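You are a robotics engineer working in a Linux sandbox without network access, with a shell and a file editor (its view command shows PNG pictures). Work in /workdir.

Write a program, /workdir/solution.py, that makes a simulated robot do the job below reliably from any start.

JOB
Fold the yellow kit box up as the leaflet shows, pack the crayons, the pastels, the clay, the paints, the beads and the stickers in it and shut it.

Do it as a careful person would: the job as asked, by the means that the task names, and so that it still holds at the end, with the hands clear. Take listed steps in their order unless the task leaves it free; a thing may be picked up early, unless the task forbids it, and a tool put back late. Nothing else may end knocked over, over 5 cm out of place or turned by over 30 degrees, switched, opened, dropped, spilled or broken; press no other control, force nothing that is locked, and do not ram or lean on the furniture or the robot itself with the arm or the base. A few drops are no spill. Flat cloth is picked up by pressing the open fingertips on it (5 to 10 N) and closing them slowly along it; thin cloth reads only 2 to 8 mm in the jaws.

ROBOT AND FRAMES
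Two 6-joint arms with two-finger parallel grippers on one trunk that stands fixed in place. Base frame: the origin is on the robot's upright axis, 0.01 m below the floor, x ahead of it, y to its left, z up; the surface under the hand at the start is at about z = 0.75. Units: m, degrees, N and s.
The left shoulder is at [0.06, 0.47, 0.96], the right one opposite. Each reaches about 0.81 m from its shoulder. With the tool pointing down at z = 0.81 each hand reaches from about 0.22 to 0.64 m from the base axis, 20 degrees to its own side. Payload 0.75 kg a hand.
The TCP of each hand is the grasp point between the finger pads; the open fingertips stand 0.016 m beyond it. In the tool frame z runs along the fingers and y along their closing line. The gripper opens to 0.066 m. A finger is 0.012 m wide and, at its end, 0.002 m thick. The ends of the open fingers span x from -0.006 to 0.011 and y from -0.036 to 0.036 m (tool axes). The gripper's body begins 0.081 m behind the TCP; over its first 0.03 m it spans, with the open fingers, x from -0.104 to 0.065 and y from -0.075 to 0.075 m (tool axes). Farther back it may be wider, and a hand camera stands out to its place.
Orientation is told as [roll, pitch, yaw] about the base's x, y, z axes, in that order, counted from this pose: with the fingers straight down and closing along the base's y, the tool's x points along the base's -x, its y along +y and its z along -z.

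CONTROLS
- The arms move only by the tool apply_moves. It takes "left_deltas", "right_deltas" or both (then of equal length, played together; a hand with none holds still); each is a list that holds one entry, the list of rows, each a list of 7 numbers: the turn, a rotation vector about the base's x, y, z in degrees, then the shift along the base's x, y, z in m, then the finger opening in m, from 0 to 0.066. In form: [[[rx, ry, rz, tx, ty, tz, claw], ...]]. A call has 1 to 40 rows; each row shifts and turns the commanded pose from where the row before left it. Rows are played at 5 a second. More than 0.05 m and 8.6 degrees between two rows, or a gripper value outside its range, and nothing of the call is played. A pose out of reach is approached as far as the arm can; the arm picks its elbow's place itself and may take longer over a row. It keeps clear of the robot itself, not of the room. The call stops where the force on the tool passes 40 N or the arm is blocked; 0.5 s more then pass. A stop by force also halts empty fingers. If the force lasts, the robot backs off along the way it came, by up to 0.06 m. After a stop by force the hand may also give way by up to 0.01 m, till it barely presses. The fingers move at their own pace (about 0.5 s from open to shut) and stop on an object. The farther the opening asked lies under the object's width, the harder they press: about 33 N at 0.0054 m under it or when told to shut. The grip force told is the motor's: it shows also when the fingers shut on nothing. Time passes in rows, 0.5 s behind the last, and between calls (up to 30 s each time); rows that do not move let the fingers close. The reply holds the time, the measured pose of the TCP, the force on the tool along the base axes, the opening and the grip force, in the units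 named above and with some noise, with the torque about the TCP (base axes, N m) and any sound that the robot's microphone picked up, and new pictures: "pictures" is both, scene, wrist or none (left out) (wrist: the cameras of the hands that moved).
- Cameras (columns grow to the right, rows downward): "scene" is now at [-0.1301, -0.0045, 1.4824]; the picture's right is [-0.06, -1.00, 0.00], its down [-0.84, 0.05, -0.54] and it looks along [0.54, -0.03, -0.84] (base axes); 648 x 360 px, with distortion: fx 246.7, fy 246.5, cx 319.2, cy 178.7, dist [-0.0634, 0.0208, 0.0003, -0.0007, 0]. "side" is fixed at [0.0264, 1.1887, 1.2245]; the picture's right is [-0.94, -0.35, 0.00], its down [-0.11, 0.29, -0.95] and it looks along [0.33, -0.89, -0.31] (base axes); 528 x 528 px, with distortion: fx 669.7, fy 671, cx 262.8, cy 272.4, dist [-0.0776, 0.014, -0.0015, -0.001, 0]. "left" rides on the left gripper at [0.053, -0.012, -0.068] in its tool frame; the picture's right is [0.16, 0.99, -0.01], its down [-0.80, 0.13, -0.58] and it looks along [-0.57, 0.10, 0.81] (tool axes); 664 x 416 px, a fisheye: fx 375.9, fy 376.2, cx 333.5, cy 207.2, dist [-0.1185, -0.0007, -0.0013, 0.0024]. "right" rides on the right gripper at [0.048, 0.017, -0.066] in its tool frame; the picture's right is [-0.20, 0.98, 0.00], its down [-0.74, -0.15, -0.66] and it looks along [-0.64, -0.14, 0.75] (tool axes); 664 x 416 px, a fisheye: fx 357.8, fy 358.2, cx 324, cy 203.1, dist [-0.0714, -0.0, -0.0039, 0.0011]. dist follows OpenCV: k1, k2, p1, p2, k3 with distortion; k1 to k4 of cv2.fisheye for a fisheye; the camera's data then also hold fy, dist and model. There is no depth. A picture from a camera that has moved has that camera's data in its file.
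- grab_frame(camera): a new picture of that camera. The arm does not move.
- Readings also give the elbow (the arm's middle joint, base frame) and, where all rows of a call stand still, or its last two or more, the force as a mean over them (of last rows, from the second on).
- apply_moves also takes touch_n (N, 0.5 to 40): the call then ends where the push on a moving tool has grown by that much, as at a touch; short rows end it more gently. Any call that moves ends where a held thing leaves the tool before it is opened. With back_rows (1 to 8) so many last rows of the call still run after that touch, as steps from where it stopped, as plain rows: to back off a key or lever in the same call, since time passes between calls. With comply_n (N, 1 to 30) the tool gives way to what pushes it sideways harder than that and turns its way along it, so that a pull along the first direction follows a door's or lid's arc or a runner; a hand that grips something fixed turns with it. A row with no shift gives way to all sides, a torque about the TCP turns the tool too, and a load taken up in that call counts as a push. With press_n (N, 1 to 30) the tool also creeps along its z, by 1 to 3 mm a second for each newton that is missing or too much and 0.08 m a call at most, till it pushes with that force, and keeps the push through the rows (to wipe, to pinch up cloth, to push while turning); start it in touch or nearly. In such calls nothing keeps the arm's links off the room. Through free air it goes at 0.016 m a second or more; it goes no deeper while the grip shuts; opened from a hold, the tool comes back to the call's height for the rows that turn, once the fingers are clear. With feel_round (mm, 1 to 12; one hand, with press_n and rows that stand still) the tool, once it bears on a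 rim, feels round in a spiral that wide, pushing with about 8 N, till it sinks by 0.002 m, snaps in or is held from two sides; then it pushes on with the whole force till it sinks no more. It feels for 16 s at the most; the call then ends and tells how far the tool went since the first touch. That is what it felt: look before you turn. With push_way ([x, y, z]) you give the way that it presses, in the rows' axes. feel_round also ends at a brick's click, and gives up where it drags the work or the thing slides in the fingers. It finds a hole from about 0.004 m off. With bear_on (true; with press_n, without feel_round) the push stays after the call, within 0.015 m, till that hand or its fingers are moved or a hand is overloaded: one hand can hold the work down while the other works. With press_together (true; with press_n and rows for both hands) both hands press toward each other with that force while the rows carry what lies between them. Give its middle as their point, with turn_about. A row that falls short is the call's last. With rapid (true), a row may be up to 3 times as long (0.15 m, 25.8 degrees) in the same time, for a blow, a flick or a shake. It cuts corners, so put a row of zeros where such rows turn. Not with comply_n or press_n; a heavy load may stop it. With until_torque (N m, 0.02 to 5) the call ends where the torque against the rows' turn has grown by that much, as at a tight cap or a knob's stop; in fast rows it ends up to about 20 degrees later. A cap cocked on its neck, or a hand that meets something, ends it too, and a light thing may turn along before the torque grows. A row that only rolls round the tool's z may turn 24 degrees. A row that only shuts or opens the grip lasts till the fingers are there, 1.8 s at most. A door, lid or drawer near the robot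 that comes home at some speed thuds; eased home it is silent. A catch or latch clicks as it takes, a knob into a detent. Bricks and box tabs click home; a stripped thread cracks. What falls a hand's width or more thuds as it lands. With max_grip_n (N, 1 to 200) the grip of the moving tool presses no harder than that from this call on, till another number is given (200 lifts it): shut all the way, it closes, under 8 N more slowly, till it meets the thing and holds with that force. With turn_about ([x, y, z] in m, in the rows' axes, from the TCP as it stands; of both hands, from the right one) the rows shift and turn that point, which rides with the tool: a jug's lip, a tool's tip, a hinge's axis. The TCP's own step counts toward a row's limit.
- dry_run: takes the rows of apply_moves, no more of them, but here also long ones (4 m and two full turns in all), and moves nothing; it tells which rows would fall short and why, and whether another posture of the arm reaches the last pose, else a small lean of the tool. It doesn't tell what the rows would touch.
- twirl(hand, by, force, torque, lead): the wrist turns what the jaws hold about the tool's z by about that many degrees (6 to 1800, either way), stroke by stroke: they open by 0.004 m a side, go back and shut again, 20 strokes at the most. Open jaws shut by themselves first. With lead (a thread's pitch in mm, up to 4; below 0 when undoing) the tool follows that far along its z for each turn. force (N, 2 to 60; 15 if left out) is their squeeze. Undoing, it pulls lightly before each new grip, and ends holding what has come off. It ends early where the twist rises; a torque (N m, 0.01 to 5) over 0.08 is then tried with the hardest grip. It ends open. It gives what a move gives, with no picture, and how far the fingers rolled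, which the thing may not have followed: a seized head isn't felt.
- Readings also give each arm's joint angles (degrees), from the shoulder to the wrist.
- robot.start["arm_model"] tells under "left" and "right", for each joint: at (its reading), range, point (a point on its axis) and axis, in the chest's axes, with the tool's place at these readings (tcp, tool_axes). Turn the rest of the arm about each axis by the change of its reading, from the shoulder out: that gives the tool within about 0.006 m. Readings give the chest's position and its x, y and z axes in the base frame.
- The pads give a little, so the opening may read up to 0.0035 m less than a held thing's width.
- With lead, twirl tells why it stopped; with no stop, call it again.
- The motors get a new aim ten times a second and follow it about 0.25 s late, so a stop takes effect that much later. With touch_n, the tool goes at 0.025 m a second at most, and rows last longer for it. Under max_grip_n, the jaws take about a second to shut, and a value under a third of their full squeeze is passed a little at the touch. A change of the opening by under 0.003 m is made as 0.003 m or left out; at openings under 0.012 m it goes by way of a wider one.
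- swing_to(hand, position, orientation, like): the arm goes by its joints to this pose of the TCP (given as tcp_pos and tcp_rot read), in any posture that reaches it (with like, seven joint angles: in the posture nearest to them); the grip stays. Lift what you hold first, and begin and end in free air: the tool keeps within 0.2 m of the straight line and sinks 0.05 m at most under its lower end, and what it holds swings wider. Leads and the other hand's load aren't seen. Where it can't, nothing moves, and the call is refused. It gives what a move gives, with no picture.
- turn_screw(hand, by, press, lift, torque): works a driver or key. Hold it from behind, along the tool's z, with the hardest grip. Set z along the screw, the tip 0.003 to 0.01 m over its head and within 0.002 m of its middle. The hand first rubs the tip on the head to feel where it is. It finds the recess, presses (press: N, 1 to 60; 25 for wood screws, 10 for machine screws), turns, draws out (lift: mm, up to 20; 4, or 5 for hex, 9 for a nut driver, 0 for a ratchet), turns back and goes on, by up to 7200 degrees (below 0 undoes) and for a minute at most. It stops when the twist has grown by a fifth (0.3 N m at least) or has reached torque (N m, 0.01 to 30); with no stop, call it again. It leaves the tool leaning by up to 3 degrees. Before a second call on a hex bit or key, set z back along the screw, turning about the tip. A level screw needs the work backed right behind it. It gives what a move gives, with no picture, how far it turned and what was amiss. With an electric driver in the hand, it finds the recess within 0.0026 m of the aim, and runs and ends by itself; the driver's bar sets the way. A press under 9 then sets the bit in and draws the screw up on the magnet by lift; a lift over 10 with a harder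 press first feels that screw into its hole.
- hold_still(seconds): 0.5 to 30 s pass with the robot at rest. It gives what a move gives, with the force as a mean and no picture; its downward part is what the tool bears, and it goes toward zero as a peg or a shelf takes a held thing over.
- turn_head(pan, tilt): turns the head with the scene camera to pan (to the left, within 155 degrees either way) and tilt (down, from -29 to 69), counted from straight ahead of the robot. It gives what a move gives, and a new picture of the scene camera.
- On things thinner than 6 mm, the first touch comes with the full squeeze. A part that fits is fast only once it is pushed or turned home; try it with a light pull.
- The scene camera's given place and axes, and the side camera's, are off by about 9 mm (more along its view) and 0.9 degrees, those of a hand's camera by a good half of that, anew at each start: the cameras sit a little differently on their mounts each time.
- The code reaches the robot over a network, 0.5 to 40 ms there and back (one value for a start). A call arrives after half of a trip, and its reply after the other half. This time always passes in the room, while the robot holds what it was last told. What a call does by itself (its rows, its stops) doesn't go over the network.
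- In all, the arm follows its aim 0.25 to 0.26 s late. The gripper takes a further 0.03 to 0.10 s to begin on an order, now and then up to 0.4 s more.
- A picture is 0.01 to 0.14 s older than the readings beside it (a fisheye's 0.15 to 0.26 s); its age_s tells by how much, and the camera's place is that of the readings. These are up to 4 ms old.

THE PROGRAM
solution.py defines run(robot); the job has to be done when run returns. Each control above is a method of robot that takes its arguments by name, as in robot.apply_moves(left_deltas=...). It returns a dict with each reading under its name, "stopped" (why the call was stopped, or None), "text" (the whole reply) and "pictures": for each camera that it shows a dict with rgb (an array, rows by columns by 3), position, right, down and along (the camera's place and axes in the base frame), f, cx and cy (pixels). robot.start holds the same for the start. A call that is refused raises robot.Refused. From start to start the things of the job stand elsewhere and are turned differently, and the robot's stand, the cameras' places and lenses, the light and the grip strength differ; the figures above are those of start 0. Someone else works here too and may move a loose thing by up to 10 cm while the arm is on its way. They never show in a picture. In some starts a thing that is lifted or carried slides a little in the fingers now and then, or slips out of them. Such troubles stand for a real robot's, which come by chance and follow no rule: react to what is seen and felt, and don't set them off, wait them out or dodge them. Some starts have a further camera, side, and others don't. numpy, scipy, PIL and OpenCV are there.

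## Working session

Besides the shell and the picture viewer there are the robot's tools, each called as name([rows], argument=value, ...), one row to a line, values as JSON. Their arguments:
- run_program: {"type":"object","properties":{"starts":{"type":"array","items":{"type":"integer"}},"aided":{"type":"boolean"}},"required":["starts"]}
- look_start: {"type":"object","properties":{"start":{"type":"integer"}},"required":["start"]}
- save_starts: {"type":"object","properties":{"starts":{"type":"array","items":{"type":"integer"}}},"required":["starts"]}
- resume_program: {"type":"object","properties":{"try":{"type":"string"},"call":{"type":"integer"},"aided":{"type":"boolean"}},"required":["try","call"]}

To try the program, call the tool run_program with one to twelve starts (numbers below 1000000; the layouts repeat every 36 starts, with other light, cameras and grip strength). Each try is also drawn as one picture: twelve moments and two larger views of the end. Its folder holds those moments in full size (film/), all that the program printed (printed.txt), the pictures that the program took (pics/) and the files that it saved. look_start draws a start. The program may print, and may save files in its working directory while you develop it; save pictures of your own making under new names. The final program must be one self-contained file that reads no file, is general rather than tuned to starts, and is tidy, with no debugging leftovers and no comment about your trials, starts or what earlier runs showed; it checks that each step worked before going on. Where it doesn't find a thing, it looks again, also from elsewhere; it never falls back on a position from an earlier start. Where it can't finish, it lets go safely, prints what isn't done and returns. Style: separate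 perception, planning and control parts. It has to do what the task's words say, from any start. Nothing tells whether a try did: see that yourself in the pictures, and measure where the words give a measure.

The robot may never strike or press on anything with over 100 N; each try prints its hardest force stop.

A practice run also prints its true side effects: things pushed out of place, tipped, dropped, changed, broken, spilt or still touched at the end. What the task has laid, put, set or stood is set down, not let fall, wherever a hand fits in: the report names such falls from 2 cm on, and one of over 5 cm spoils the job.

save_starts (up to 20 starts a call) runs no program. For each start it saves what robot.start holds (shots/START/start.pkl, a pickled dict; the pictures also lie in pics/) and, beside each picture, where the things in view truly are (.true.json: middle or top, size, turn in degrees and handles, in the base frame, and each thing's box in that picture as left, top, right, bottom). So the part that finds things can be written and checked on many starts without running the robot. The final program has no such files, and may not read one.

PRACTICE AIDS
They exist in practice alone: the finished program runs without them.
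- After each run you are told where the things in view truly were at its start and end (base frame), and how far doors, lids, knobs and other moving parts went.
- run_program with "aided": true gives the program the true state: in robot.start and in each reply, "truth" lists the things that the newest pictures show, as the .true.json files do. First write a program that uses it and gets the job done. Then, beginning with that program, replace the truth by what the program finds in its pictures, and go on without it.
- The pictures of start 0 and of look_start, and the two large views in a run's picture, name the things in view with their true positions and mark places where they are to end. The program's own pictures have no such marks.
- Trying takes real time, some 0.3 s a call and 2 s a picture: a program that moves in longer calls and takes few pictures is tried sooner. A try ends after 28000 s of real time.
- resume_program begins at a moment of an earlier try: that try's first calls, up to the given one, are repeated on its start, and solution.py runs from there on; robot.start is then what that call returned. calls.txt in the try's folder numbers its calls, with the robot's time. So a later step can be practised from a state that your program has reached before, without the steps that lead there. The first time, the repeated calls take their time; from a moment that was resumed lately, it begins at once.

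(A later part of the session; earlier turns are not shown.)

run_program(starts=[32,66,50,41,76,63,65,72,88,91,93,98], aided=true)

```text
start 32: the program ran to its end; ended at 1726 s after 740 calls; force stops 1, the hardest at 51 N; side effects: none; picture: runs/070_start32/film.png
truly, at the start (base frame, m): yellow kit box middle [0.478, 0.03, 0.732], turned 177.0 degrees; crayons middle [0.35, 0.398, 0.74], turned 39.0 degrees; yellow kit box inside top [0.478, 0.028, 0.734], turned 177.0 degrees; pastels middle [0.494, -0.466, 0.74], turned 153.0 degrees; clay middle [0.713, 0.405, 0.741], turned 106.0 degrees; paints middle [0.497, -0.379, 0.74], turned -147.0 degrees; beads middle [0.528, 0.394, 0.741], turned -86.0 degrees; stickers middle [0.371, -0.44, 0.739], turned 82.0 degrees; yellow kit box right back ear middle [0.35, -0.079, 0.732], turned to 0.0 degrees (shut 90.0, open 0.0); yellow kit box right lid wing middle [0.353, -0.195, 0.732], turned to 0.0 degrees (shut 90.0, open 0.0); yellow kit box back wall middle [0.471, -0.087, 0.732], turned to -0.0 degrees (shut 90.0, open 0.0); yellow kit box right side middle [0.356, 0.037, 0.732], turned to 0.0 degrees (shut 90.0, open 0.0); yellow kit box lid middle [0.464, -0.198, 0.732], turned to 0.0 degrees (shut 90.0, open 0.0); yellow kit box right front ear middle [0.363, 0.154, 0.732], turned to -0.0 degrees (shut 90.0, open 0.0); yellow kit box lid flap middle [0.458, -0.305, 0.732], turned to 0.0 degrees (shut 90.0, open 0.0); yellow kit box front wall middle [0.485, 0.146, 0.732], turned to -0.0 degrees (shut 90.0, open 0.0)
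truly, at the end (base frame, m): yellow kit box middle [0.369, 0.047, 0.732], turned -171.0 degrees; crayons middle [0.413, 0.081, 0.743], turned 99.0 degrees; yellow kit box inside top [0.369, 0.045, 0.734], turned -171.0 degrees; pastels middle [0.324, -0.004, 0.743], turned -80.0 degrees; clay middle [0.359, 0.08, 0.744], turned 101.0 degrees; paints middle [0.31, 0.069, 0.743], turned 99.0 degrees; beads middle [0.433, 0.0, 0.744], turned 99.0 degrees; stickers middle [0.382, -0.011, 0.742], turned 99.0 degrees; yellow kit box lid middle [0.37, 0.04, 0.78], turned to 93.8 degrees (shut 90.0, open 0.0); yellow kit box right lid wing middle [0.28, 0.029, 0.761], turned to 96.2 degrees (shut 90.0, open 0.0); yellow kit box wall top middle [0.355, 0.134, 0.783], turned to 79.7 degrees (shut 90.0, open 0.0); yellow kit box right side middle [0.274, 0.032, 0.758], turned to 91.5 degrees (shut 90.0, open 0.0); yellow kit box right back ear middle [0.315, -0.051, 0.757], turned to 89.5 degrees (shut 90.0, open 0.0); yellow kit box right front ear middle [0.289, 0.124, 0.757], turned to 89.6 degrees (shut 90.0, open 0.0); yellow kit box lid flap middle [0.356, 0.126, 0.758], turned to 86.0 degrees (shut 90.0, open 0.0); yellow kit box inner wall middle [0.356, 0.13, 0.759], turned to 99.4 degrees (shut 90.0, open 0.0)
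truly, parts that move: yellow kit box right back ear turns from 90 (shut) to 0 (open) degrees: 0 at the start, -9.3 to 149.7 on the way, 89.5 at the end; yellow kit box right lid wing turns from 90 (shut) to 0 (open) degrees: 0 at the start, 0 to 166.3 on the way, 96.2 at the end; yellow kit box back wall turns from 90 (shut) to 0 (open) degrees: -0 at the start, -0.8 to 90.5 on the way, 87.6 at the end; yellow kit box right side turns from 90 (shut) to 0 (open) degrees: 0 at the start, 0 to 139.1 on the way, 91.5 at the end; yellow kit box lid turns from 90 (shut) to 0 (open) degrees: 0 at the start, -1.8 to 93.8 on the way, 93.8 at the end; yellow kit box right front ear turns from 90 (shut) to 0 (open) degrees: -0 at the start, -9.4 to 139.7 on the way, 89.6 at the end; yellow kit box lid flap turns from 90 (shut) to 0 (open) degrees: 0 at the start, 0 to 100.2 on the way, 86 at the end; yellow kit box front wall turns from 90 (shut) to 0 (open) degrees: -0 at the start, -0 to 91.9 on the way, 89.5 at the end

start 66: the program ran to its end; ended at 1953 s after 848 calls; force stops 0; side effects: kit pastels was dropped, not set down; pastels was let fall 7 cm into its place; picture: runs/070_start66/film.png
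truly, at the start (base frame, m): yellow kit box middle [0.473, 0.088, 0.748], turned -170.0 degrees; crayons middle [0.378, 0.382, 0.755], turned -69.0 degrees; yellow kit box inside top [0.473, 0.086, 0.75], turned -170.0 degrees; pastels middle [0.466, -0.408, 0.756], turned 69.0 degrees; clay middle [0.536, 0.455, 0.757], turned 29.0 degrees; paints middle [0.654, 0.439, 0.756], turned -143.0 degrees; beads middle [0.416, -0.33, 0.757], turned 87.0 degrees; stickers middle [0.355, -0.273, 0.754], turned -157.0 degrees; yellow kit box right front ear middle [0.333, 0.183, 0.748], turned to -0.0 degrees (shut 90.0, open 0.0); yellow kit box wall top middle [0.448, 0.231, 0.748], turned to -0.0 degrees (shut 90.0, open 0.0); yellow kit box inner wall middle [0.443, 0.259, 0.748], turned to 0.0 degrees (shut 90.0, open 0.0); yellow kit box front wall middle [0.453, 0.203, 0.748], turned to -0.0 degrees (shut 90.0, open 0.0); yellow kit box right back ear middle [0.373, -0.047, 0.748], turned to 0.0 degrees (shut 90.0, open 0.0); yellow kit box right side middle [0.353, 0.067, 0.748], turned to 0.0 degrees (shut 90.0, open 0.0); yellow kit box right lid wing middle [0.403, -0.159, 0.748], turned to 0.0 degrees (shut 90.0, open 0.0); yellow kit box left front ear middle [0.572, 0.225, 0.748], turned to -0.0 degrees (shut 90.0, open 0.0)
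truly, at the end (base frame, m): yellow kit box middle [0.379, -0.011, 0.748], turned -161.0 degrees; crayons middle [0.412, 0.029, 0.758], turned 109.0 degrees; yellow kit box inside top [0.379, -0.013, 0.75], turned -161.0 degrees; pastels middle [0.343, -0.07, 0.759], turned 110.0 degrees; clay middle [0.361, 0.018, 0.76], turned -72.0 degrees; paints middle [0.313, 0.006, 0.759], turned 109.0 degrees; beads middle [0.449, -0.051, 0.76], turned -72.0 degrees; stickers middle [0.403, -0.064, 0.757], turned -75.0 degrees; yellow kit box lid flap middle [0.479, -0.299, 0.838], turned to 51.6 degrees (shut 90.0, open 0.0); yellow kit box wall top middle [0.35, 0.072, 0.798], turned to 88.1 degrees (shut 90.0, open 0.0); yellow kit box right side middle [0.287, -0.043, 0.773], turned to 89.2 degrees (shut 90.0, open 0.0); yellow kit box right front ear middle [0.286, 0.05, 0.774], turned to 89.6 degrees (shut 90.0, open 0.0); yellow kit box inner wall middle [0.351, 0.069, 0.774], turned to 91.1 degrees (shut 90.0, open 0.0); yellow kit box right back ear middle [0.344, -0.123, 0.774], turned to 77.3 degrees (shut 90.0, open 0.0); yellow kit box front wall middle [0.349, 0.075, 0.773], turned to 89.4 degrees (shut 90.0, open 0.0); yellow kit box right lid wing middle [0.366, -0.244, 0.802], turned to 100.4 degrees (shut 90.0, open 0.0)
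truly, parts that move: yellow kit box right front ear turns from 90 (shut) to 0 (open) degrees: -0 at the start, -27.9 to 135.7 on the way, 89.6 at the end; yellow kit box wall top turns from 90 (shut) to 0 (open) degrees: -0 at the start, -0 to 100.5 on the way, 88.1 at the end; yellow kit box inner wall turns from 90 (shut) to 0 (open) degrees: 0 at the start, 0 to 99 on the way, 91.1 at the end; yellow kit box front wall turns from 90 (shut) to 0 (open) degrees: -0 at the start, -0 to 91.3 on the way, 89.4 at the end; yellow kit box right back ear turns from 90 (shut) to 0 (open) degrees: 0 at the start, -27.9 to 149.9 on the way, 77.3 at the end; yellow kit box right side turns from 90 (shut) to 0 (open) degrees: 0 at the start, 0 to 146.8 on the way, 89.2 at the end; yellow kit box right lid wing turns from 90 (shut) to 0 (open) degrees: 0 at the start, 0 to 170.1 on the way, 100.4 at the end; yellow kit box left front ear turns from 90 (shut) to 0 (open) degrees: -0 at the start, -31 to 137.4 on the way, 89.6 at the end

start 50: the program ran to its end; ended at 1696 s after 702 calls; force stops 0; side effects: kit crayons was dropped, not set down; crayons was let fall 5 cm into its place; picture: runs/070_start50/film.png
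truly, at the start (base frame, m): yellow kit box middle [0.443, 0.137, 0.734], turned 178.0 degrees; crayons middle [0.318, 0.474, 0.741], turned -138.0 degrees; yellow kit box inside top [0.443, 0.135, 0.736], turned 178.0 degrees; pastels middle [0.654, -0.35, 0.742], turned 104.0 degrees; clay middle [0.455, 0.42, 0.743], turned -113.0 degrees; paints middle [0.438, -0.362, 0.742], turned -131.0 degrees; beads middle [0.631, -0.115, 0.743], turned -78.0 degrees; stickers middle [0.552, 0.46, 0.741], turned -88.0 degrees; yellow kit box right lid wing middle [0.326, -0.092, 0.734], turned to 0.0 degrees (shut 90.0, open 0.0); yellow kit box right back ear middle [0.319, 0.024, 0.734], turned to 0.0 degrees (shut 90.0, open 0.0); yellow kit box inner wall middle [0.448, 0.31, 0.734], turned to 0.0 degrees (shut 90.0, open 0.0); yellow kit box wall top middle [0.447, 0.282, 0.734], turned to -0.0 degrees (shut 90.0, open 0.0); yellow kit box front wall middle [0.446, 0.253, 0.734], turned to -0.0 degrees (shut 90.0, open 0.0); yellow kit box lid middle [0.437, -0.092, 0.734], turned to 0.0 degrees (shut 90.0, open 0.0); yellow kit box right front ear middle [0.325, 0.257, 0.734], turned to -0.0 degrees (shut 90.0, open 0.0); yellow kit box back wall middle [0.44, 0.02, 0.734], turned to -0.0 degrees (shut 90.0, open 0.0)
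truly, at the end (base frame, m): yellow kit box middle [0.389, 0.117, 0.734], turned 161.0 degrees; crayons middle [0.437, 0.138, 0.744], turned -105.0 degrees; yellow kit box inside top [0.389, 0.115, 0.736], turned 161.0 degrees; pastels middle [0.654, -0.35, 0.742], turned 104.0 degrees; clay middle [0.455, 0.42, 0.743], turned -113.0 degrees; paints middle [0.434, -0.371, 0.742], turned -124.0 degrees; beads middle [0.631, -0.115, 0.743], turned -78.0 degrees; stickers middle [0.552, 0.46, 0.741], turned -88.0 degrees; yellow kit box lid flap middle [0.283, -0.193, 0.75], turned to 50.6 degrees (shut 90.0, open 0.0); yellow kit box wall top middle [0.418, 0.2, 0.785], turned to 80.7 degrees (shut 90.0, open 0.0); yellow kit box left lid wing middle [0.398, -0.131, 0.753], turned to 100.1 degrees (shut 90.0, open 0.0); yellow kit box front wall middle [0.419, 0.204, 0.759], turned to 89.5 degrees (shut 90.0, open 0.0); yellow kit box inner wall middle [0.417, 0.197, 0.761], turned to 98.4 degrees (shut 90.0, open 0.0); yellow kit box right front ear middle [0.354, 0.222, 0.76], turned to 89.6 degrees (shut 90.0, open 0.0); yellow kit box left front ear middle [0.482, 0.178, 0.76], turned to 89.6 degrees (shut 90.0, open 0.0); yellow kit box lid middle [0.315, -0.099, 0.734], turned to 0.0 degrees (shut 90.0, open 0.0)
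truly, parts that move: yellow kit box right lid wing turns from 90 (shut) to 0 (open) degrees: 0 at the start, 0 to 172 on the way, 101.4 at the end; yellow kit box right back ear turns from 90 (shut) to 0 (open) degrees: 0 at the start, -16.2 to 155 on the way, 90.2 at the end; yellow kit box inner wall turns from 90 (shut) to 0 (open) degrees: 0 at the start, 0 to 109.3 on the way, 98.4 at the end; yellow kit box wall top turns from 90 (shut) to 0 (open) degrees: -0 at the start, -0 to 96.9 on the way, 80.7 at the end; yellow kit box front wall turns from 90 (shut) to 0 (open) degrees: -0 at the start, -0 to 92.2 on the way, 89.5 at the end; yellow kit box lid turns from 90 (shut) to 0 (open) degrees: 0 at the start, -0.1 to 0.2 on the way, 0 at the end; yellow kit box right front ear turns from 90 (shut) to 0 (open) degrees: -0 at the start, -3.1 to 134.4 on the way, 89.6 at the end; yellow kit box back wall turns from 90 (shut) to 0 (open) degrees: -0 at the start, -0.5 to 1.6 on the way, -0 at the end

start 41: the program ran to its end; ended at 1624 s after 744 calls; force stops 0; side effects: none; picture: runs/070_start41/film.png
truly, at the start (base frame, m): yellow kit box middle [0.435, 0.031, 0.738], turned -161.0 degrees; crayons middle [0.486, -0.4, 0.747], turned 165.0 degrees; yellow kit box inside top [0.436, 0.029, 0.74], turned -161.0 degrees; pastels middle [0.714, 0.314, 0.747], turned 152.0 degrees; clay middle [0.489, 0.359, 0.748], turned -101.0 degrees; paints middle [0.321, 0.414, 0.746], turned -144.0 degrees; beads middle [0.636, -0.395, 0.747], turned -24.0 degrees; stickers middle [0.411, -0.359, 0.745], turned 71.0 degrees; yellow kit box right lid wing middle [0.405, -0.225, 0.738], turned to 0.0 degrees (shut 90.0, open 0.0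); yellow kit box right front ear middle [0.282, 0.102, 0.738], turned to -0.0 degrees (shut 90.0, open 0.0); yellow kit box front wall middle [0.397, 0.141, 0.738], turned to -0.0 degrees (shut 90.0, open 0.0); yellow kit box wall top middle [0.388, 0.168, 0.738], turned to -0.0 degrees (shut 90.0, open 0.0); yellow kit box right back ear middle [0.358, -0.119, 0.738], turned to 0.0 degrees (shut 90.0, open 0.0); yellow kit box inner wall middle [0.379, 0.194, 0.738], turned to 0.0 degrees (shut 90.0, open 0.0); yellow kit box lid middle [0.51, -0.185, 0.738], turned to 0.0 degrees (shut 90.0, open 0.0); yellow kit box right side middle [0.32, -0.009, 0.738], turned to 0.0 degrees (shut 90.0, open 0.0)
truly, at the end (base frame, m): yellow kit box middle [0.383, 0.042, 0.738], turned 173.0 degrees; crayons middle [0.43, 0.057, 0.75], turned 80.0 degrees; yellow kit box inside top [0.383, 0.04, 0.74], turned 173.0 degrees; pastels middle [0.325, 0.008, 0.75], turned 84.0 degrees; clay middle [0.376, 0.076, 0.751], turned -98.0 degrees; paints middle [0.338, 0.088, 0.749], turned 83.0 degrees; beads middle [0.427, -0.027, 0.75], turned -98.0 degrees; stickers middle [0.377, -0.02, 0.748], turned -99.0 degrees; yellow kit box lid middle [0.382, 0.035, 0.786], turned to 94.2 degrees (shut 90.0, open 0.0); yellow kit box wall top middle [0.393, 0.13, 0.789], turned to 80.5 degrees (shut 90.0, open 0.0); yellow kit box right back ear middle [0.305, -0.038, 0.764], turned to 89.6 degrees (shut 90.0, open 0.0); yellow kit box back wall middle [0.372, -0.05, 0.764], turned to 87.6 degrees (shut 90.0, open 0.0); yellow kit box left lid wing middle [0.471, 0.027, 0.766], turned to 99.2 degrees (shut 90.0, open 0.0); yellow kit box left side middle [0.479, 0.031, 0.764], turned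 to 89.6 degrees (shut 90.0, open 0.0); yellow kit box inner wall middle [0.393, 0.126, 0.765], turned to 98.6 degrees (shut 90.0, open 0.0); yellow kit box lid flap middle [0.392, 0.122, 0.762], turned to 85.6 degrees (shut 90.0, open 0.0)
truly, parts that move: yellow kit box right lid wing turns from 90 (shut) to 0 (open) degrees: 0 at the start, 0 to 165.9 on the way, 96.5 at the end; yellow kit box right front ear turns from 90 (shut) to 0 (open) degrees: -0 at the start, -41.2 to 137.2 on the way, 89.6 at the end; yellow kit box front wall turns from 90 (shut) to 0 (open) degrees: -0 at the start, -0 to 90.4 on the way, 89.5 at the end; yellow kit box wall top turns from 90 (shut) to 0 (open) degrees: -0 at the start, -0 to 98.2 on the way, 80.5 at the end; yellow kit box right back ear turns from 90 (shut) to 0 (open) degrees: 0 at the start, -41.1 to 152.9 on the way, 89.6 at the end; yellow kit box inner wall turns from 90 (shut) to 0 (open) degrees: 0 at the start, 0 to 109.3 on the way, 98.6 at the end; yellow kit box lid turns from 90 (shut) to 0 (open) degrees: 0 at the start, -1.3 to 94.2 on the way, 94.2 at the end; yellow kit box right side turns from 90 (shut) to 0 (open) degrees: 0 at the start, 0 to 149.9 on the way, 88.8 at the end

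start 76: the program ran to its end; ended at 1561 s after 692 calls; force stops 0; side effects: none; picture: runs/070_start76/film.png
truly, at the start (base frame, m): yellow kit box middle [0.296, -0.051, 0.735], turned -151.0 degrees; crayons middle [0.324, 0.395, 0.742], turned 34.0 degrees; yellow kit box inside top [0.297, -0.052, 0.736], turned -151.0 degrees; pastels middle [0.637, -0.304, 0.743], turned -82.0 degrees; clay middle [0.279, 0.207, 0.743], turned -84.0 degrees; paints middle [0.25, -0.437, 0.742], turned 141.0 degrees; beads middle [0.424, 0.338, 0.744], turned -88.0 degrees; stickers middle [0.317, -0.549, 0.742], turned -4.0 degrees; yellow kit box back wall middle [0.353, -0.153, 0.735], turned to -0.0 degrees (shut 90.0, open 0.0); yellow kit box lid middle [0.407, -0.25, 0.735], turned to 0.0 degrees (shut 90.0, open 0.0); yellow kit box left front ear middle [0.345, 0.111, 0.735], turned to -0.0 degrees (shut 90.0, open 0.0); yellow kit box right back ear middle [0.246, -0.211, 0.735], turned to 0.0 degrees (shut 90.0, open 0.0); yellow kit box right lid wing middle [0.311, -0.307, 0.735], turned to 0.0 degrees (shut 90.0, open 0.0); yellow kit box left back ear middle [0.458, -0.093, 0.735], turned to 0.0 degrees (shut 90.0, open 0.0); yellow kit box left side middle [0.402, 0.008, 0.735], turned to 0.0 degrees (shut 90.0, open 0.0); yellow kit box left lid wing middle [0.506, -0.199, 0.735], turned to 0.0 degrees (shut 90.0, open 0.0)
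truly, at the end (base frame, m): yellow kit box middle [0.382, 0.009, 0.735], turned -170.0 degrees; crayons middle [0.422, 0.048, 0.745], turned 103.0 degrees; yellow kit box inside top [0.382, 0.008, 0.736], turned -170.0 degrees; pastels middle [0.34, -0.043, 0.746], turned -81.0 degrees; clay middle [0.366, 0.038, 0.746], turned 100.0 degrees; paints middle [0.325, 0.034, 0.745], turned 101.0 degrees; beads middle [0.448, -0.031, 0.747], turned 100.0 degrees; stickers middle [0.398, -0.042, 0.745], turned 101.0 degrees; yellow kit box lid middle [0.383, 0.002, 0.784], turned to 92.7 degrees (shut 90.0, open 0.0); yellow kit box wall top middle [0.366, 0.096, 0.785], turned to 81.2 degrees (shut 90.0, open 0.0); yellow kit box right back ear middle [0.33, -0.09, 0.76], turned to 89.8 degrees (shut 90.0, open 0.0); yellow kit box back wall middle [0.399, -0.082, 0.76], turned to 87.7 degrees (shut 90.0, open 0.0); yellow kit box left lid wing middle [0.47, 0.021, 0.765], turned to 101.1 degrees (shut 90.0, open 0.0); yellow kit box right lid wing middle [0.296, -0.01, 0.765], turned to 101.1 degrees (shut 90.0, open 0.0); yellow kit box lid flap middle [0.368, 0.088, 0.763], turned to 87.0 degrees (shut 90.0, open 0.0); yellow kit box inner wall middle [0.367, 0.093, 0.761], turned to 97.9 degrees (shut 90.0, open 0.0)
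truly, parts that move: yellow kit box back wall turns from 90 (shut) to 0 (open) degrees: -0 at the start, -0.8 to 90.5 on the way, 87.7 at the end; yellow kit box lid turns from 90 (shut) to 0 (open) degrees: 0 at the start, -1.7 to 92.7 on the way, 92.7 at the end; yellow kit box left front ear turns from 90 (shut) to 0 (open) degrees: -0 at the start, -28.2 to 135.9 on the way, 89.6 at the end; yellow kit box right back ear turns from 90 (shut) to 0 (open) degrees: 0 at the start, -39.2 to 156.1 on the way, 89.8 at the end; yellow kit box right lid wing turns from 90 (shut) to 0 (open) degrees: 0 at the start, 0 to 172 on the way, 101.1 at the end; yellow kit box left back ear turns from 90 (shut) to 0 (open) degrees: 0 at the start, -28.1 to 155.3 on the way, 89.8 at the end; yellow kit box left side turns from 90 (shut) to 0 (open) degrees: 0 at the start, 0 to 146.9 on the way, 88.9 at the end; yellow kit box left lid wing turns from 90 (shut) to 0 (open) degrees: 0 at the start, 0 to 172 on the way, 101.1 at the end

start 63: the program ran to its end; ended at 1858 s after 806 calls; force stops 8, the hardest at 54 N; side effects: none; picture: runs/070_start63/film.png
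truly, at the start (base frame, m): yellow kit box middle [0.359, 0.084, 0.736], turned 178.0 degrees; crayons middle [0.415, -0.408, 0.743], turned -104.0 degrees; yellow kit box inside top [0.359, 0.082, 0.737], turned 178.0 degrees; pastels middle [0.693, -0.356, 0.744], turned -139.0 degrees; clay middle [0.639, 0.344, 0.745], turned -41.0 degrees; paints middle [0.245, 0.373, 0.743], turned 178.0 degrees; beads middle [0.541, -0.464, 0.745], turned -156.0 degrees; stickers middle [0.41, 0.37, 0.742], turned -125.0 degrees; yellow kit box front wall middle [0.362, 0.2, 0.736], turned to -0.0 degrees (shut 90.0, open 0.0); yellow kit box wall top middle [0.363, 0.229, 0.736], turned to -0.0 degrees (shut 90.0, open 0.0); yellow kit box right front ear middle [0.241, 0.205, 0.736], turned to -0.0 degrees (shut 90.0, open 0.0); yellow kit box right lid wing middle [0.241, -0.145, 0.736], turned to 0.0 degrees (shut 90.0, open 0.0); yellow kit box right back ear middle [0.234, -0.029, 0.736], turned to 0.0 degrees (shut 90.0, open 0.0); yellow kit box right side middle [0.237, 0.087, 0.736], turned to 0.0 degrees (shut 90.0, open 0.0); yellow kit box inner wall middle [0.364, 0.256, 0.736], turned to 0.0 degrees (shut 90.0, open 0.0); yellow kit box lid middle [0.352, -0.145, 0.736], turned to 0.0 degrees (shut 90.0, open 0.0)
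truly, at the end (base frame, m): yellow kit box middle [0.371, 0.012, 0.736], turned -151.0 degrees; crayons middle [0.399, 0.05, 0.746], turned 119.0 degrees; yellow kit box inside top [0.371, 0.01, 0.737], turned -151.0 degrees; pastels middle [0.342, -0.046, 0.747], turned 121.0 degrees; clay middle [0.348, 0.033, 0.748], turned -61.0 degrees; paints middle [0.303, 0.014, 0.746], turned 119.0 degrees; beads middle [0.446, -0.006, 0.748], turned -69.0 degrees; stickers middle [0.398, -0.035, 0.745], turned -63.0 degrees; yellow kit box right lid wing middle [0.347, -0.126, 0.863], turned to 101.7 degrees (shut 90.0, open 0.0); yellow kit box lid flap middle [0.426, -0.087, 0.958], turned to 55.7 degrees (shut 90.0, open 0.0); yellow kit box left lid wing middle [0.5, -0.04, 0.863], turned to 101.7 degrees (shut 90.0, open 0.0); yellow kit box lid middle [0.433, -0.099, 0.86], turned to 40.2 degrees (shut 90.0, open 0.0); yellow kit box wall top middle [0.327, 0.089, 0.786], turned to 84.1 degrees (shut 90.0, open 0.0); yellow kit box left side middle [0.454, 0.059, 0.761], turned to 91.5 degrees (shut 90.0, open 0.0); yellow kit box inner wall middle [0.329, 0.086, 0.762], turned to 95.0 degrees (shut 90.0, open 0.0); yellow kit box left front ear middle [0.385, 0.121, 0.76], turned to 89.6 degrees (shut 90.0, open 0.0)
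truly, parts that move: yellow kit box front wall turns from 90 (shut) to 0 (open) degrees: -0 at the start, -0 to 92.6 on the way, 89.5 at the end; yellow kit box wall top turns from 90 (shut) to 0 (open) degrees: -0 at the start, -0 to 101 on the way, 84.1 at the end; yellow kit box right front ear turns from 90 (shut) to 0 (open) degrees: -0 at the start, -12.8 to 137.1 on the way, 89.6 at the end; yellow kit box right lid wing turns from 90 (shut) to 0 (open) degrees: 0 at the start, 0 to 172 on the way, 101.7 at the end; yellow kit box right back ear turns from 90 (shut) to 0 (open) degrees: 0 at the start, -12.7 to 144.1 on the way, 88.3 at the end; yellow kit box right side turns from 90 (shut) to 0 (open) degrees: 0 at the start, 0 to 140.7 on the way, 91.5 at the end; yellow kit box inner wall turns from 90 (shut) to 0 (open) degrees: 0 at the start, -0.4 to 109.5 on the way, 95 at the end; yellow kit box lid turns from 90 (shut) to 0 (open) degrees: 0 at the start, -2 to 70.2 on the way, 40.2 at the end

start 65: the program ran to its end; ended at 1636 s after 737 calls; force stops 0; side effects: none; picture: runs/070_start65/film.png
truly, at the start (base frame, m): yellow kit box middle [0.418, -0.062, 0.741], turned -171.0 degrees; crayons middle [0.288, -0.513, 0.748], turned -105.0 degrees; yellow kit box inside top [0.419, -0.064, 0.742], turned -171.0 degrees; pastels middle [0.279, -0.377, 0.749], turned -12.0 degrees; clay middle [0.44, -0.566, 0.751], turned 178.0 degrees; paints middle [0.493, 0.171, 0.748], turned -168.0 degrees; beads middle [0.592, 0.223, 0.75], turned 22.0 degrees; stickers middle [0.342, 0.329, 0.747], turned 62.0 degrees; yellow kit box wall top middle [0.395, 0.081, 0.741], turned to -0.0 degrees (shut 90.0, open 0.0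); yellow kit box front wall middle [0.4, 0.053, 0.741], turned to -0.0 degrees (shut 90.0, open 0.0); yellow kit box inner wall middle [0.391, 0.108, 0.741], turned to 0.0 degrees (shut 90.0, open 0.0); yellow kit box right front ear middle [0.28, 0.034, 0.741], turned to -0.0 degrees (shut 90.0, open 0.0); yellow kit box lid middle [0.454, -0.288, 0.741], turned to 0.0 degrees (shut 90.0, open 0.0); yellow kit box right lid wing middle [0.345, -0.309, 0.741], turned to 0.0 degrees (shut 90.0, open 0.0); yellow kit box back wall middle [0.437, -0.178, 0.741], turned to -0.0 degrees (shut 90.0, open 0.0); yellow kit box right back ear middle [0.317, -0.196, 0.741], turned to 0.0 degrees (shut 90.0, open 0.0)
truly, at the end (base frame, m): yellow kit box middle [0.382, -0.045, 0.741], turned -173.0 degrees; crayons middle [0.426, -0.006, 0.751], turned 100.0 degrees; yellow kit box inside top [0.383, -0.046, 0.742], turned -173.0 degrees; pastels middle [0.335, -0.098, 0.752], turned -83.0 degrees; clay middle [0.367, -0.02, 0.754], turned 98.0 degrees; paints middle [0.319, -0.011, 0.751], turned 97.0 degrees; beads middle [0.438, -0.091, 0.753], turned -83.0 degrees; stickers middle [0.389, -0.093, 0.75], turned 102.0 degrees; yellow kit box lid middle [0.383, -0.052, 0.797], turned to 88.9 degrees (shut 90.0, open 0.0); yellow kit box wall top middle [0.371, 0.043, 0.791], turned to 82.9 degrees (shut 90.0, open 0.0); yellow kit box lid flap middle [0.372, 0.035, 0.782], turned to 89.7 degrees (shut 90.0, open 0.0); yellow kit box left lid wing middle [0.471, -0.036, 0.777], turned to 99.1 degrees (shut 90.0, open 0.0); yellow kit box inner wall middle [0.372, 0.039, 0.767], turned to 96.3 degrees (shut 90.0, open 0.0); yellow kit box left side middle [0.479, -0.032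, 0.766], turned to 89.0 degrees (shut 90.0, open 0.0); yellow kit box front wall middle [0.371, 0.046, 0.766], turned to 89.5 degrees (shut 90.0, open 0.0); yellow kit box back wall middle [0.394, -0.137, 0.766], turned to 87.2 degrees (shut 90.0, open 0.0)
truly, parts that move: yellow kit box wall top turns from 90 (shut) to 0 (open) degrees: -0 at the start, -0 to 98 on the way, 82.9 at the end; yellow kit box front wall turns from 90 (shut) to 0 (open) degrees: -0 at the start, -0 to 91.9 on the way, 89.5 at the end; yellow kit box inner wall turns from 90 (shut) to 0 (open) degrees: 0 at the start, 0 to 111 on the way, 96.3 at the end; yellow kit box right front ear turns from 90 (shut) to 0 (open) degrees: -0 at the start, -14.8 to 137 on the way, 89.6 at the end; yellow kit box lid turns from 90 (shut) to 0 (open) degrees: 0 at the start, -1.8 to 89.1 on the way, 88.9 at the end; yellow kit box right lid wing turns from 90 (shut) to 0 (open) degrees: 0 at the start, 0 to 166.2 on the way, 96 at the end; yellow kit box back wall turns from 90 (shut) to 0 (open) degrees: -0 at the start, -0 to 90.5 on the way, 87.2 at the end; yellow kit box right back ear turns from 90 (shut) to 0 (open) degrees: 0 at the start, -14.7 to 161.7 on the way, 89.4 at the end

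start 72: the program ran to its end; ended at 1506 s after 667 calls; force stops 0; side effects: none; picture: runs/070_start72/film.png
truly, at the start (base frame, m): yellow kit box middle [0.501, 0.004, 0.751], turned 168.0 degrees; crayons middle [0.517, 0.389, 0.759], turned -29.0 degrees; yellow kit box inside top [0.501, 0.002, 0.753], turned 168.0 degrees; pastels middle [0.38, -0.4, 0.759], turned -83.0 degrees; clay middle [0.572, -0.48, 0.761], turned 84.0 degrees; paints middle [0.473, -0.439, 0.758], turned 89.0 degrees; beads middle [0.35, 0.239, 0.761], turned 116.0 degrees; stickers middle [0.608, 0.299, 0.758], turned -93.0 degrees; yellow kit box right lid wing middle [0.344, -0.199, 0.751], turned to 0.0 degrees (shut 90.0, open 0.0); yellow kit box right front ear middle [0.407, 0.144, 0.751], turned to -0.0 degrees (shut 90.0, open 0.0); yellow kit box lid middle [0.453, -0.22, 0.751], turned to 0.0 degrees (shut 90.0, open 0.0); yellow kit box right back ear middle [0.358, -0.085, 0.751], turned to 0.0 degrees (shut 90.0, open 0.0); yellow kit box right side middle [0.382, 0.029, 0.751], turned to 0.0 degrees (shut 90.0, open 0.0); yellow kit box back wall middle [0.477, -0.111, 0.751], turned to -0.0 degrees (shut 90.0, open 0.0); yellow kit box lid flap middle [0.431, -0.324, 0.751], turned to 0.0 degrees (shut 90.0, open 0.0); yellow kit box front wall middle [0.526, 0.118, 0.751], turned to -0.0 degrees (shut 90.0, open 0.0)
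truly, at the end (base frame, m): yellow kit box middle [0.394, 0.012, 0.751], turned -179.0 degrees; crayons middle [0.441, 0.039, 0.762], turned 92.0 degrees; yellow kit box inside top [0.394, 0.01, 0.753], turned -179.0 degrees; pastels middle [0.342, -0.032, 0.762], turned -89.0 degrees; clay middle [0.387, 0.038, 0.764], turned 94.0 degrees; paints middle [0.336, 0.045, 0.761], turned -89.0 degrees; beads middle [0.447, -0.043, 0.764], turned -90.0 degrees; stickers middle [0.396, -0.041, 0.761], turned -90.0 degrees; yellow kit box lid middle [0.394, 0.005, 0.798], turned to 94.3 degrees (shut 90.0, open 0.0); yellow kit box wall top middle [0.392, 0.101, 0.802], turned to 81.0 degrees (shut 90.0, open 0.0); yellow kit box right lid wing middle [0.306, 0.006, 0.779], turned to 101.1 degrees (shut 90.0, open 0.0); yellow kit box right side middle [0.297, 0.011, 0.777], turned to 89.6 degrees (shut 90.0, open 0.0); yellow kit box right back ear middle [0.326, -0.077, 0.777], turned to 89.7 degrees (shut 90.0, open 0.0); yellow kit box right front ear middle [0.325, 0.1, 0.777], turned to 89.6 degrees (shut 90.0, open 0.0); yellow kit box inner wall middle [0.393, 0.097, 0.778], turned to 98.0 degrees (shut 90.0, open 0.0); yellow kit box lid flap middle [0.393, 0.092, 0.775], turned to 85.5 degrees (shut 90.0, open 0.0)
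truly, parts that move: yellow kit box right lid wing turns from 90 (shut) to 0 (open) degrees: 0 at the start, 0 to 172 on the way, 101.1 at the end; yellow kit box right front ear turns from 90 (shut) to 0 (open) degrees: -0 at the start, -27.9 to 136.2 on the way, 89.6 at the end; yellow kit box lid turns from 90 (shut) to 0 (open) degrees: 0 at the start, -1.8 to 94.3 on the way, 94.3 at the end; yellow kit box right back ear turns from 90 (shut) to 0 (open) degrees: 0 at the start, -27.9 to 155.1 on the way, 89.7 at the end; yellow kit box right side turns from 90 (shut) to 0 (open) degrees: 0 at the start, 0 to 146.8 on the way, 89.6 at the end; yellow kit box back wall turns from 90 (shut) to 0 (open) degrees: -0 at the start, -0.5 to 90.5 on the way, 87.7 at the end; yellow kit box lid flap turns from 90 (shut) to 0 (open) degrees: 0 at the start, 0 to 98.5 on the way, 85.5 at the end; yellow kit box front wall turns from 90 (shut) to 0 (open) degrees: -0 at the start, -0 to 91.5 on the way, 89.5 at the end

start 88: the program ran to its end; ended at 1405 s after 635 calls; force stops 0; side effects: none; picture: runs/070_start88/film.png
truly, at the start (base frame, m): yellow kit box middle [0.485, 0.047, 0.747], turned 156.0 degrees; crayons middle [0.467, -0.38, 0.755], turned 139.0 degrees; yellow kit box inside top [0.485, 0.045, 0.748], turned 156.0 degrees; pastels middle [0.382, 0.359, 0.754], turned -19.0 degrees; clay middle [0.503, 0.404, 0.755], turned -52.0 degrees; paints middle [0.617, 0.426, 0.755], turned -146.0 degrees; beads middle [0.362, -0.337, 0.756], turned 76.0 degrees; stickers middle [0.575, -0.216, 0.753], turned 61.0 degrees; yellow kit box right front ear middle [0.422, 0.203, 0.747], turned to -0.0 degrees (shut 90.0, open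 0.0); yellow kit box inner wall middle [0.556, 0.205, 0.747], turned to -0.0 degrees (shut 90.0, open 0.0); yellow kit box wall top middle [0.544, 0.179, 0.747], turned to -0.0 degrees (shut 90.0, open 0.0); yellow kit box front wall middle [0.533, 0.153, 0.747], turned to -0.0 degrees (shut 90.0, open 0.0); yellow kit box right lid wing middle [0.289, -0.12, 0.747], turned to 0.0 degrees (shut 90.0, open 0.0); yellow kit box lid middle [0.392, -0.162, 0.747], turned to 0.0 degrees (shut 90.0, open 0.0); yellow kit box right back ear middle [0.327, -0.01, 0.747], turned to 0.0 degrees (shut 90.0, open 0.0); yellow kit box back wall middle [0.438, -0.06, 0.747], turned to -0.0 degrees (shut 90.0, open 0.0)
truly, at the end (base frame, m): yellow kit box middle [0.429, -0.073, 0.747], turned -138.0 degrees; crayons middle [0.445, -0.025, 0.758], turned 133.0 degrees; yellow kit box inside top [0.43, -0.074, 0.748], turned -138.0 degrees; pastels middle [0.382, 0.359, 0.754], turned -19.0 degrees; clay middle [0.503, 0.404, 0.755], turned -52.0 degrees; paints middle [0.617, 0.426, 0.755], turned -146.0 degrees; beads middle [0.503, -0.078, 0.759], turned 133.0 degrees; stickers middle [0.644, -0.347, 0.753], turned 42.0 degrees; yellow kit box right lid wing middle [0.519, -0.304, 0.766], turned to 100.1 degrees (shut 90.0, open 0.0); yellow kit box right back ear middle [0.437, -0.184, 0.772], turned to 91.4 degrees (shut 90.0, open 0.0); yellow kit box lid flap middle [0.649, -0.315, 0.763], turned to 52.5 degrees (shut 90.0, open 0.0); yellow kit box lid middle [0.582, -0.242, 0.747], turned to -0.0 degrees (shut 90.0, open 0.0); yellow kit box back wall middle [0.507, -0.159, 0.747], turned to 0.0 degrees (shut 90.0, open 0.0); yellow kit box right side middle [0.357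, -0.138, 0.772], turned to 89.4 degrees (shut 90.0, open 0.0); yellow kit box left lid wing middle [0.65, -0.185, 0.766], turned to 101.6 degrees (shut 90.0, open 0.0); yellow kit box left back ear middle [0.539, -0.092, 0.773], turned to 89.0 degrees (shut 90.0, open 0.0)
truly, parts that move: yellow kit box right front ear turns from 90 (shut) to 0 (open) degrees: -0 at the start, -33.1 to 131.4 on the way, 89.6 at the end; yellow kit box inner wall turns from 90 (shut) to 0 (open) degrees: -0 at the start, -0 to 109.3 on the way, 98.1 at the end; yellow kit box wall top turns from 90 (shut) to 0 (open) degrees: -0 at the start, -0 to 97.6 on the way, 81 at the end; yellow kit box front wall turns from 90 (shut) to 0 (open) degrees: -0 at the start, -0 to 91.8 on the way, 89.5 at the end; yellow kit box right lid wing turns from 90 (shut) to 0 (open) degrees: 0 at the start, 0 to 169.8 on the way, 100.1 at the end; yellow kit box lid turns from 90 (shut) to 0 (open) degrees: 0 at the start, 0 to 0.5 on the way, -0 at the end; yellow kit box right back ear turns from 90 (shut) to 0 (open) degrees: 0 at the start, -33 to 158.3 on the way, 91.4 at the end; yellow kit box back wall turns from 90 (shut) to 0 (open) degrees: -0 at the start, -0.1 to 1.3 on the way, 0 at the end

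start 91: the program ran to its end; ended at 1441 s after 626 calls; force stops 0; side effects: none; picture: runs/070_start91/film.png
truly, at the start (base frame, m): yellow kit box middle [0.41, 0.016, 0.734], turned 145.0 degrees; crayons middle [0.361, 0.414, 0.741], turned -37.0 degrees; yellow kit box inside top [0.409, 0.014, 0.735], turned 145.0 degrees; pastels middle [0.519, -0.51, 0.741], turned 64.0 degrees; clay middle [0.374, -0.466, 0.742], turned 57.0 degrees; paints middle [0.46, 0.434, 0.742], turned -2.0 degrees; beads middle [0.569, -0.354, 0.744], turned 15.0 degrees; stickers middle [0.367, 0.301, 0.74], turned -74.0 degrees; yellow kit box right front ear middle [0.378, 0.182, 0.734], turned to -0.0 degrees (shut 90.0, open 0.0); yellow kit box right side middle [0.311, 0.086, 0.734], turned to 0.0 degrees (shut 90.0, open 0.0); yellow kit box front wall middle [0.477, 0.111, 0.734], turned to -0.0 degrees (shut 90.0, open 0.0); yellow kit box wall top middle [0.493, 0.135, 0.734], turned to -0.0 degrees (shut 90.0, open 0.0); yellow kit box inner wall middle [0.509, 0.157, 0.734], turned to -0.0 degrees (shut 90.0, open 0.0); yellow kit box left lid wing middle [0.369, -0.238, 0.734], turned to 0.0 degrees (shut 90.0, open 0.0); yellow kit box left back ear middle [0.443, -0.149, 0.734], turned to 0.0 degrees (shut 90.0, open 0.0); yellow kit box lid middle [0.279, -0.171, 0.734], turned to -0.0 degrees (shut 90.0, open 0.0)
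truly, at the end (base frame, m): yellow kit box middle [0.361, -0.033, 0.734], turned -168.0 degrees; crayons middle [0.401, 0.004, 0.744], turned 101.0 degrees; yellow kit box inside top [0.361, -0.035, 0.735], turned -168.0 degrees; pastels middle [0.317, -0.085, 0.744], turned 101.0 degrees; clay middle [0.347, -0.004, 0.745], turned -79.0 degrees; paints middle [0.298, -0.008, 0.745], turned -78.0 degrees; beads middle [0.427, -0.076, 0.747], turned 101.0 degrees; stickers middle [0.375, -0.086, 0.743], turned 102.0 degrees; yellow kit box lid middle [0.362, -0.04, 0.781], turned to 94.4 degrees (shut 90.0, open 0.0); yellow kit box right lid wing middle [0.275, -0.055, 0.761], turned to 99.6 degrees (shut 90.0, open 0.0); yellow kit box wall top middle [0.343, 0.053, 0.784], turned to 81.7 degrees (shut 90.0, open 0.0); yellow kit box right side middle [0.266, -0.053, 0.759], turned to 89.6 degrees (shut 90.0, open 0.0); yellow kit box right back ear middle [0.311, -0.134, 0.759], turned to 89.6 degrees (shut 90.0, open 0.0); yellow kit box right front ear middle [0.277, 0.04, 0.759], turned to 89.6 degrees (shut 90.0, open 0.0); yellow kit box inner wall middle [0.344, 0.05, 0.76], turned to 97.4 degrees (shut 90.0, open 0.0); yellow kit box lid flap middle [0.345, 0.045, 0.757], turned to 85.4 degrees (shut 90.0, open 0.0)
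truly, parts that move: yellow kit box right front ear turns from 90 (shut) to 0 (open) degrees: -0 at the start, -43.7 to 135.7 on the way, 89.6 at the end; yellow kit box right side turns from 90 (shut) to 0 (open) degrees: 0 at the start, 0 to 150.5 on the way, 89.6 at the end; yellow kit box front wall turns from 90 (shut) to 0 (open) degrees: -0 at the start, -0 to 91.4 on the way, 89.5 at the end; yellow kit box wall top turns from 90 (shut) to 0 (open) degrees: -0 at the start, -0 to 98 on the way, 81.7 at the end; yellow kit box inner wall turns from 90 (shut) to 0 (open) degrees: -0 at the start, -0 to 109.7 on the way, 97.4 at the end; yellow kit box left lid wing turns from 90 (shut) to 0 (open) degrees: 0 at the start, 0 to 172 on the way, 101.6 at the end; yellow kit box left back ear turns from 90 (shut) to 0 (open) degrees: 0 at the start, -28.1 to 145.2 on the way, 89.6 at the end; yellow kit box lid turns from 90 (shut) to 0 (open) degrees: -0 at the start, -1.6 to 94.4 on the way, 94.4 at the end

start 93: the program ran to its end; ended at 2020 s after 895 calls; force stops 3, the hardest at 60 N; side effects: none; picture: runs/070_start93/film.png
truly, at the start (base frame, m): yellow kit box middle [0.438, 0.023, 0.746], turned 147.0 degrees; crayons middle [0.661, 0.37, 0.753], turned -95.0 degrees; yellow kit box inside top [0.437, 0.022, 0.748], turned 147.0 degrees; pastels middle [0.543, 0.338, 0.755], turned 110.0 degrees; clay middle [0.432, 0.442, 0.756], turned 105.0 degrees; paints middle [0.347, -0.339, 0.754], turned -168.0 degrees; beads middle [0.415, -0.434, 0.756], turned 115.0 degrees; stickers middle [0.539, -0.346, 0.753], turned -148.0 degrees; yellow kit box lid middle [0.314, -0.169, 0.746], turned to 0.0 degrees (shut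 90.0, open 0.0); yellow kit box back wall middle [0.374, -0.075, 0.746], turned to -0.0 degrees (shut 90.0, open 0.0); yellow kit box right lid wing middle [0.218, -0.111, 0.746], turned to 0.0 degrees (shut 90.0, open 0.0); yellow kit box left lid wing middle [0.406, -0.232, 0.746], turned to 0.0 degrees (shut 90.0, open 0.0); yellow kit box right back ear middle [0.273, -0.008, 0.746], turned to 0.0 degrees (shut 90.0, open 0.0); yellow kit box lid flap middle [0.256, -0.258, 0.746], turned to 0.0 degrees (shut 90.0, open 0.0); yellow kit box left back ear middle [0.477, -0.141, 0.746], turned to 0.0 degrees (shut 90.0, open 0.0); yellow kit box right front ear middle [0.4, 0.188, 0.746], turned to -0.0 degrees (shut 90.0, open 0.0)
truly, at the end (base frame, m): yellow kit box middle [0.42, 0.08, 0.746], turned -162.0 degrees; crayons middle [0.454, 0.134, 0.756], turned 108.0 degrees; yellow kit box inside top [0.421, 0.079, 0.748], turned -162.0 degrees; pastels middle [0.366, 0.047, 0.758], turned 106.0 degrees; clay middle [0.402, 0.114, 0.759], turned 108.0 degrees; paints middle [0.347, 0.112, 0.757], turned 106.0 degrees; beads middle [0.497, 0.076, 0.759], turned -73.0 degrees; stickers middle [0.44, 0.028, 0.756], turned -72.0 degrees; yellow kit box lid flap middle [0.428, 0.054, 0.939], turned to 55.8 degrees (shut 90.0, open 0.0); yellow kit box lid middle [0.446, -0.003, 0.86], turned to 70.8 degrees (shut 90.0, open 0.0); yellow kit box left lid wing middle [0.525, 0.042, 0.854], turned to 100.1 degrees (shut 90.0, open 0.0); yellow kit box right lid wing middle [0.352, -0.012, 0.854], turned to 88.3 degrees (shut 90.0, open 0.0); yellow kit box wall top middle [0.394, 0.165, 0.797], turned to 84.1 degrees (shut 90.0, open 0.0); yellow kit box right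 front ear middle [0.329, 0.144, 0.772], turned to 89.6 degrees (shut 90.0, open 0.0); yellow kit box inner wall middle [0.395, 0.161, 0.773], turned to 95.0 degrees (shut 90.0, open 0.0); yellow kit box front wall middle [0.393, 0.168, 0.772], turned to 89.4 degrees (shut 90.0, open 0.0)
truly, parts that move: yellow kit box lid turns from 90 (shut) to 0 (open) degrees: 0 at the start, -1.8 to 118.5 on the way, 70.8 at the end; yellow kit box back wall turns from 90 (shut) to 0 (open) degrees: -0 at the start, -0.2 to 90.5 on the way, 40.8 at the end; yellow kit box right lid wing turns from 90 (shut) to 0 (open) degrees: 0 at the start, 0 to 163.6 on the way, 88.3 at the end; yellow kit box left lid wing turns from 90 (shut) to 0 (open) degrees: 0 at the start, 0 to 170.3 on the way, 100.1 at the end; yellow kit box right back ear turns from 90 (shut) to 0 (open) degrees: 0 at the start, -32.7 to 154.3 on the way, 90.6 at the end; yellow kit box lid flap turns from 90 (shut) to 0 (open) degrees: 0 at the start, 0 to 92.3 on the way, 55.8 at the end; yellow kit box left back ear turns from 90 (shut) to 0 (open) degrees: 0 at the start, -24.8 to 152.4 on the way, 89.6 at the end; yellow kit box right front ear turns from 90 (shut) to 0 (open) degrees: -0 at the start, -32.8 to 138.4 on the way, 89.6 at the end

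start 98: the program ran to its end; ended at 1504 s after 672 calls; force stops 0; side effects: none; picture: runs/070_start98/film.png
truly, at the start (base frame, m): yellow kit box middle [0.411, -0.036, 0.733], turned 161.0 degrees; crayons middle [0.619, 0.227, 0.74], turned 59.0 degrees; yellow kit box inside top [0.41, -0.037, 0.735], turned 161.0 degrees; pastels middle [0.379, 0.246, 0.741], turned -120.0 degrees; clay middle [0.298, -0.476, 0.743], turned 98.0 degrees; paints middle [0.502, 0.336, 0.741], turned -23.0 degrees; beads middle [0.476, -0.544, 0.742], turned 1.0 degrees; stickers middle [0.463, -0.439, 0.739], turned -7.0 degrees; yellow kit box right front ear middle [0.334, 0.114, 0.733], turned to -0.0 degrees (shut 90.0, open 0.0); yellow kit box right side middle [0.296, 0.003, 0.733], turned to 0.0 degrees (shut 90.0, open 0.0); yellow kit box front wall middle [0.448, 0.075, 0.733], turned to -0.0 degrees (shut 90.0, open 0.0); yellow kit box wall top middle [0.458, 0.102, 0.733], turned to -0.0 degrees (shut 90.0, open 0.0); yellow kit box inner wall middle [0.466, 0.128, 0.733], turned to 0.0 degrees (shut 90.0, open 0.0); yellow kit box right back ear middle [0.259, -0.107, 0.733], turned to 0.0 degrees (shut 90.0, open 0.0); yellow kit box back wall middle [0.373, -0.146, 0.733], turned to -0.0 degrees (shut 90.0, open 0.0); yellow kit box left front ear middle [0.564, 0.037, 0.733], turned to -0.0 degrees (shut 90.0, open 0.0)
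truly, at the end (base frame, m): yellow kit box middle [0.356, 0.014, 0.733], turned -171.0 degrees; crayons middle [0.399, 0.05, 0.743], turned -81.0 degrees; yellow kit box inside top [0.356, 0.012, 0.735], turned -171.0 degrees; pastels middle [0.31, -0.03, 0.744], turned -80.0 degrees; clay middle [0.344, 0.044, 0.746], turned 100.0 degrees; paints middle [0.294, 0.046, 0.744], turned -81.0 degrees; beads middle [0.417, -0.033, 0.745], turned 99.0 degrees; stickers middle [0.364, -0.042, 0.742], turned 98.0 degrees; yellow kit box lid middle [0.357, 0.007, 0.782], turned to 93.6 degrees (shut 90.0, open 0.0); yellow kit box wall top middle [0.342, 0.101, 0.784], turned to 84.9 degrees (shut 90.0, open 0.0); yellow kit box lid flap middle [0.343, 0.093, 0.759], turned to 86.2 degrees (shut 90.0, open 0.0); yellow kit box inner wall middle [0.343, 0.097, 0.759], turned to 94.3 degrees (shut 90.0, open 0.0); yellow kit box right back ear middle [0.302, -0.085, 0.759], turned to 89.6 degrees (shut 90.0, open 0.0); yellow kit box left lid wing middle [0.444, 0.023, 0.762], turned to 101.0 degrees (shut 90.0, open 0.0); yellow kit box front wall middle [0.341, 0.104, 0.759], turned to 89.4 degrees (shut 90.0, open 0.0); yellow kit box left front ear middle [0.409, 0.111, 0.759], turned to 89.6 degrees (shut 90.0, open 0.0)
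truly, parts that move: yellow kit box right front ear turns from 90 (shut) to 0 (open) degrees: -0 at the start, -49.1 to 133 on the way, 89.6 at the end; yellow kit box right side turns from 90 (shut) to 0 (open) degrees: 0 at the start, 0 to 152 on the way, 89 at the end; yellow kit box front wall turns from 90 (shut) to 0 (open) degrees: -0 at the start, -0 to 91.4 on the way, 89.4 at the end; yellow kit box wall top turns from 90 (shut) to 0 (open) degrees: -0 at the start, -0.1 to 98.3 on the way, 84.9 at the end; yellow kit box inner wall turns from 90 (shut) to 0 (open) degrees: 0 at the start, 0 to 99.7 on the way, 94.3 at the end; yellow kit box right back ear turns from 90 (shut) to 0 (open) degrees: 0 at the start, -49 to 156.8 on the way, 89.6 at the end; yellow kit box back wall turns from 90 (shut) to 0 (open) degrees: -0 at the start, -0.5 to 90.5 on the way, 87.6 at the end; yellow kit box left front ear turns from 90 (shut) to 0 (open) degrees: -0 at the start, -29 to 137.5 on the way, 89.6 at the end
```

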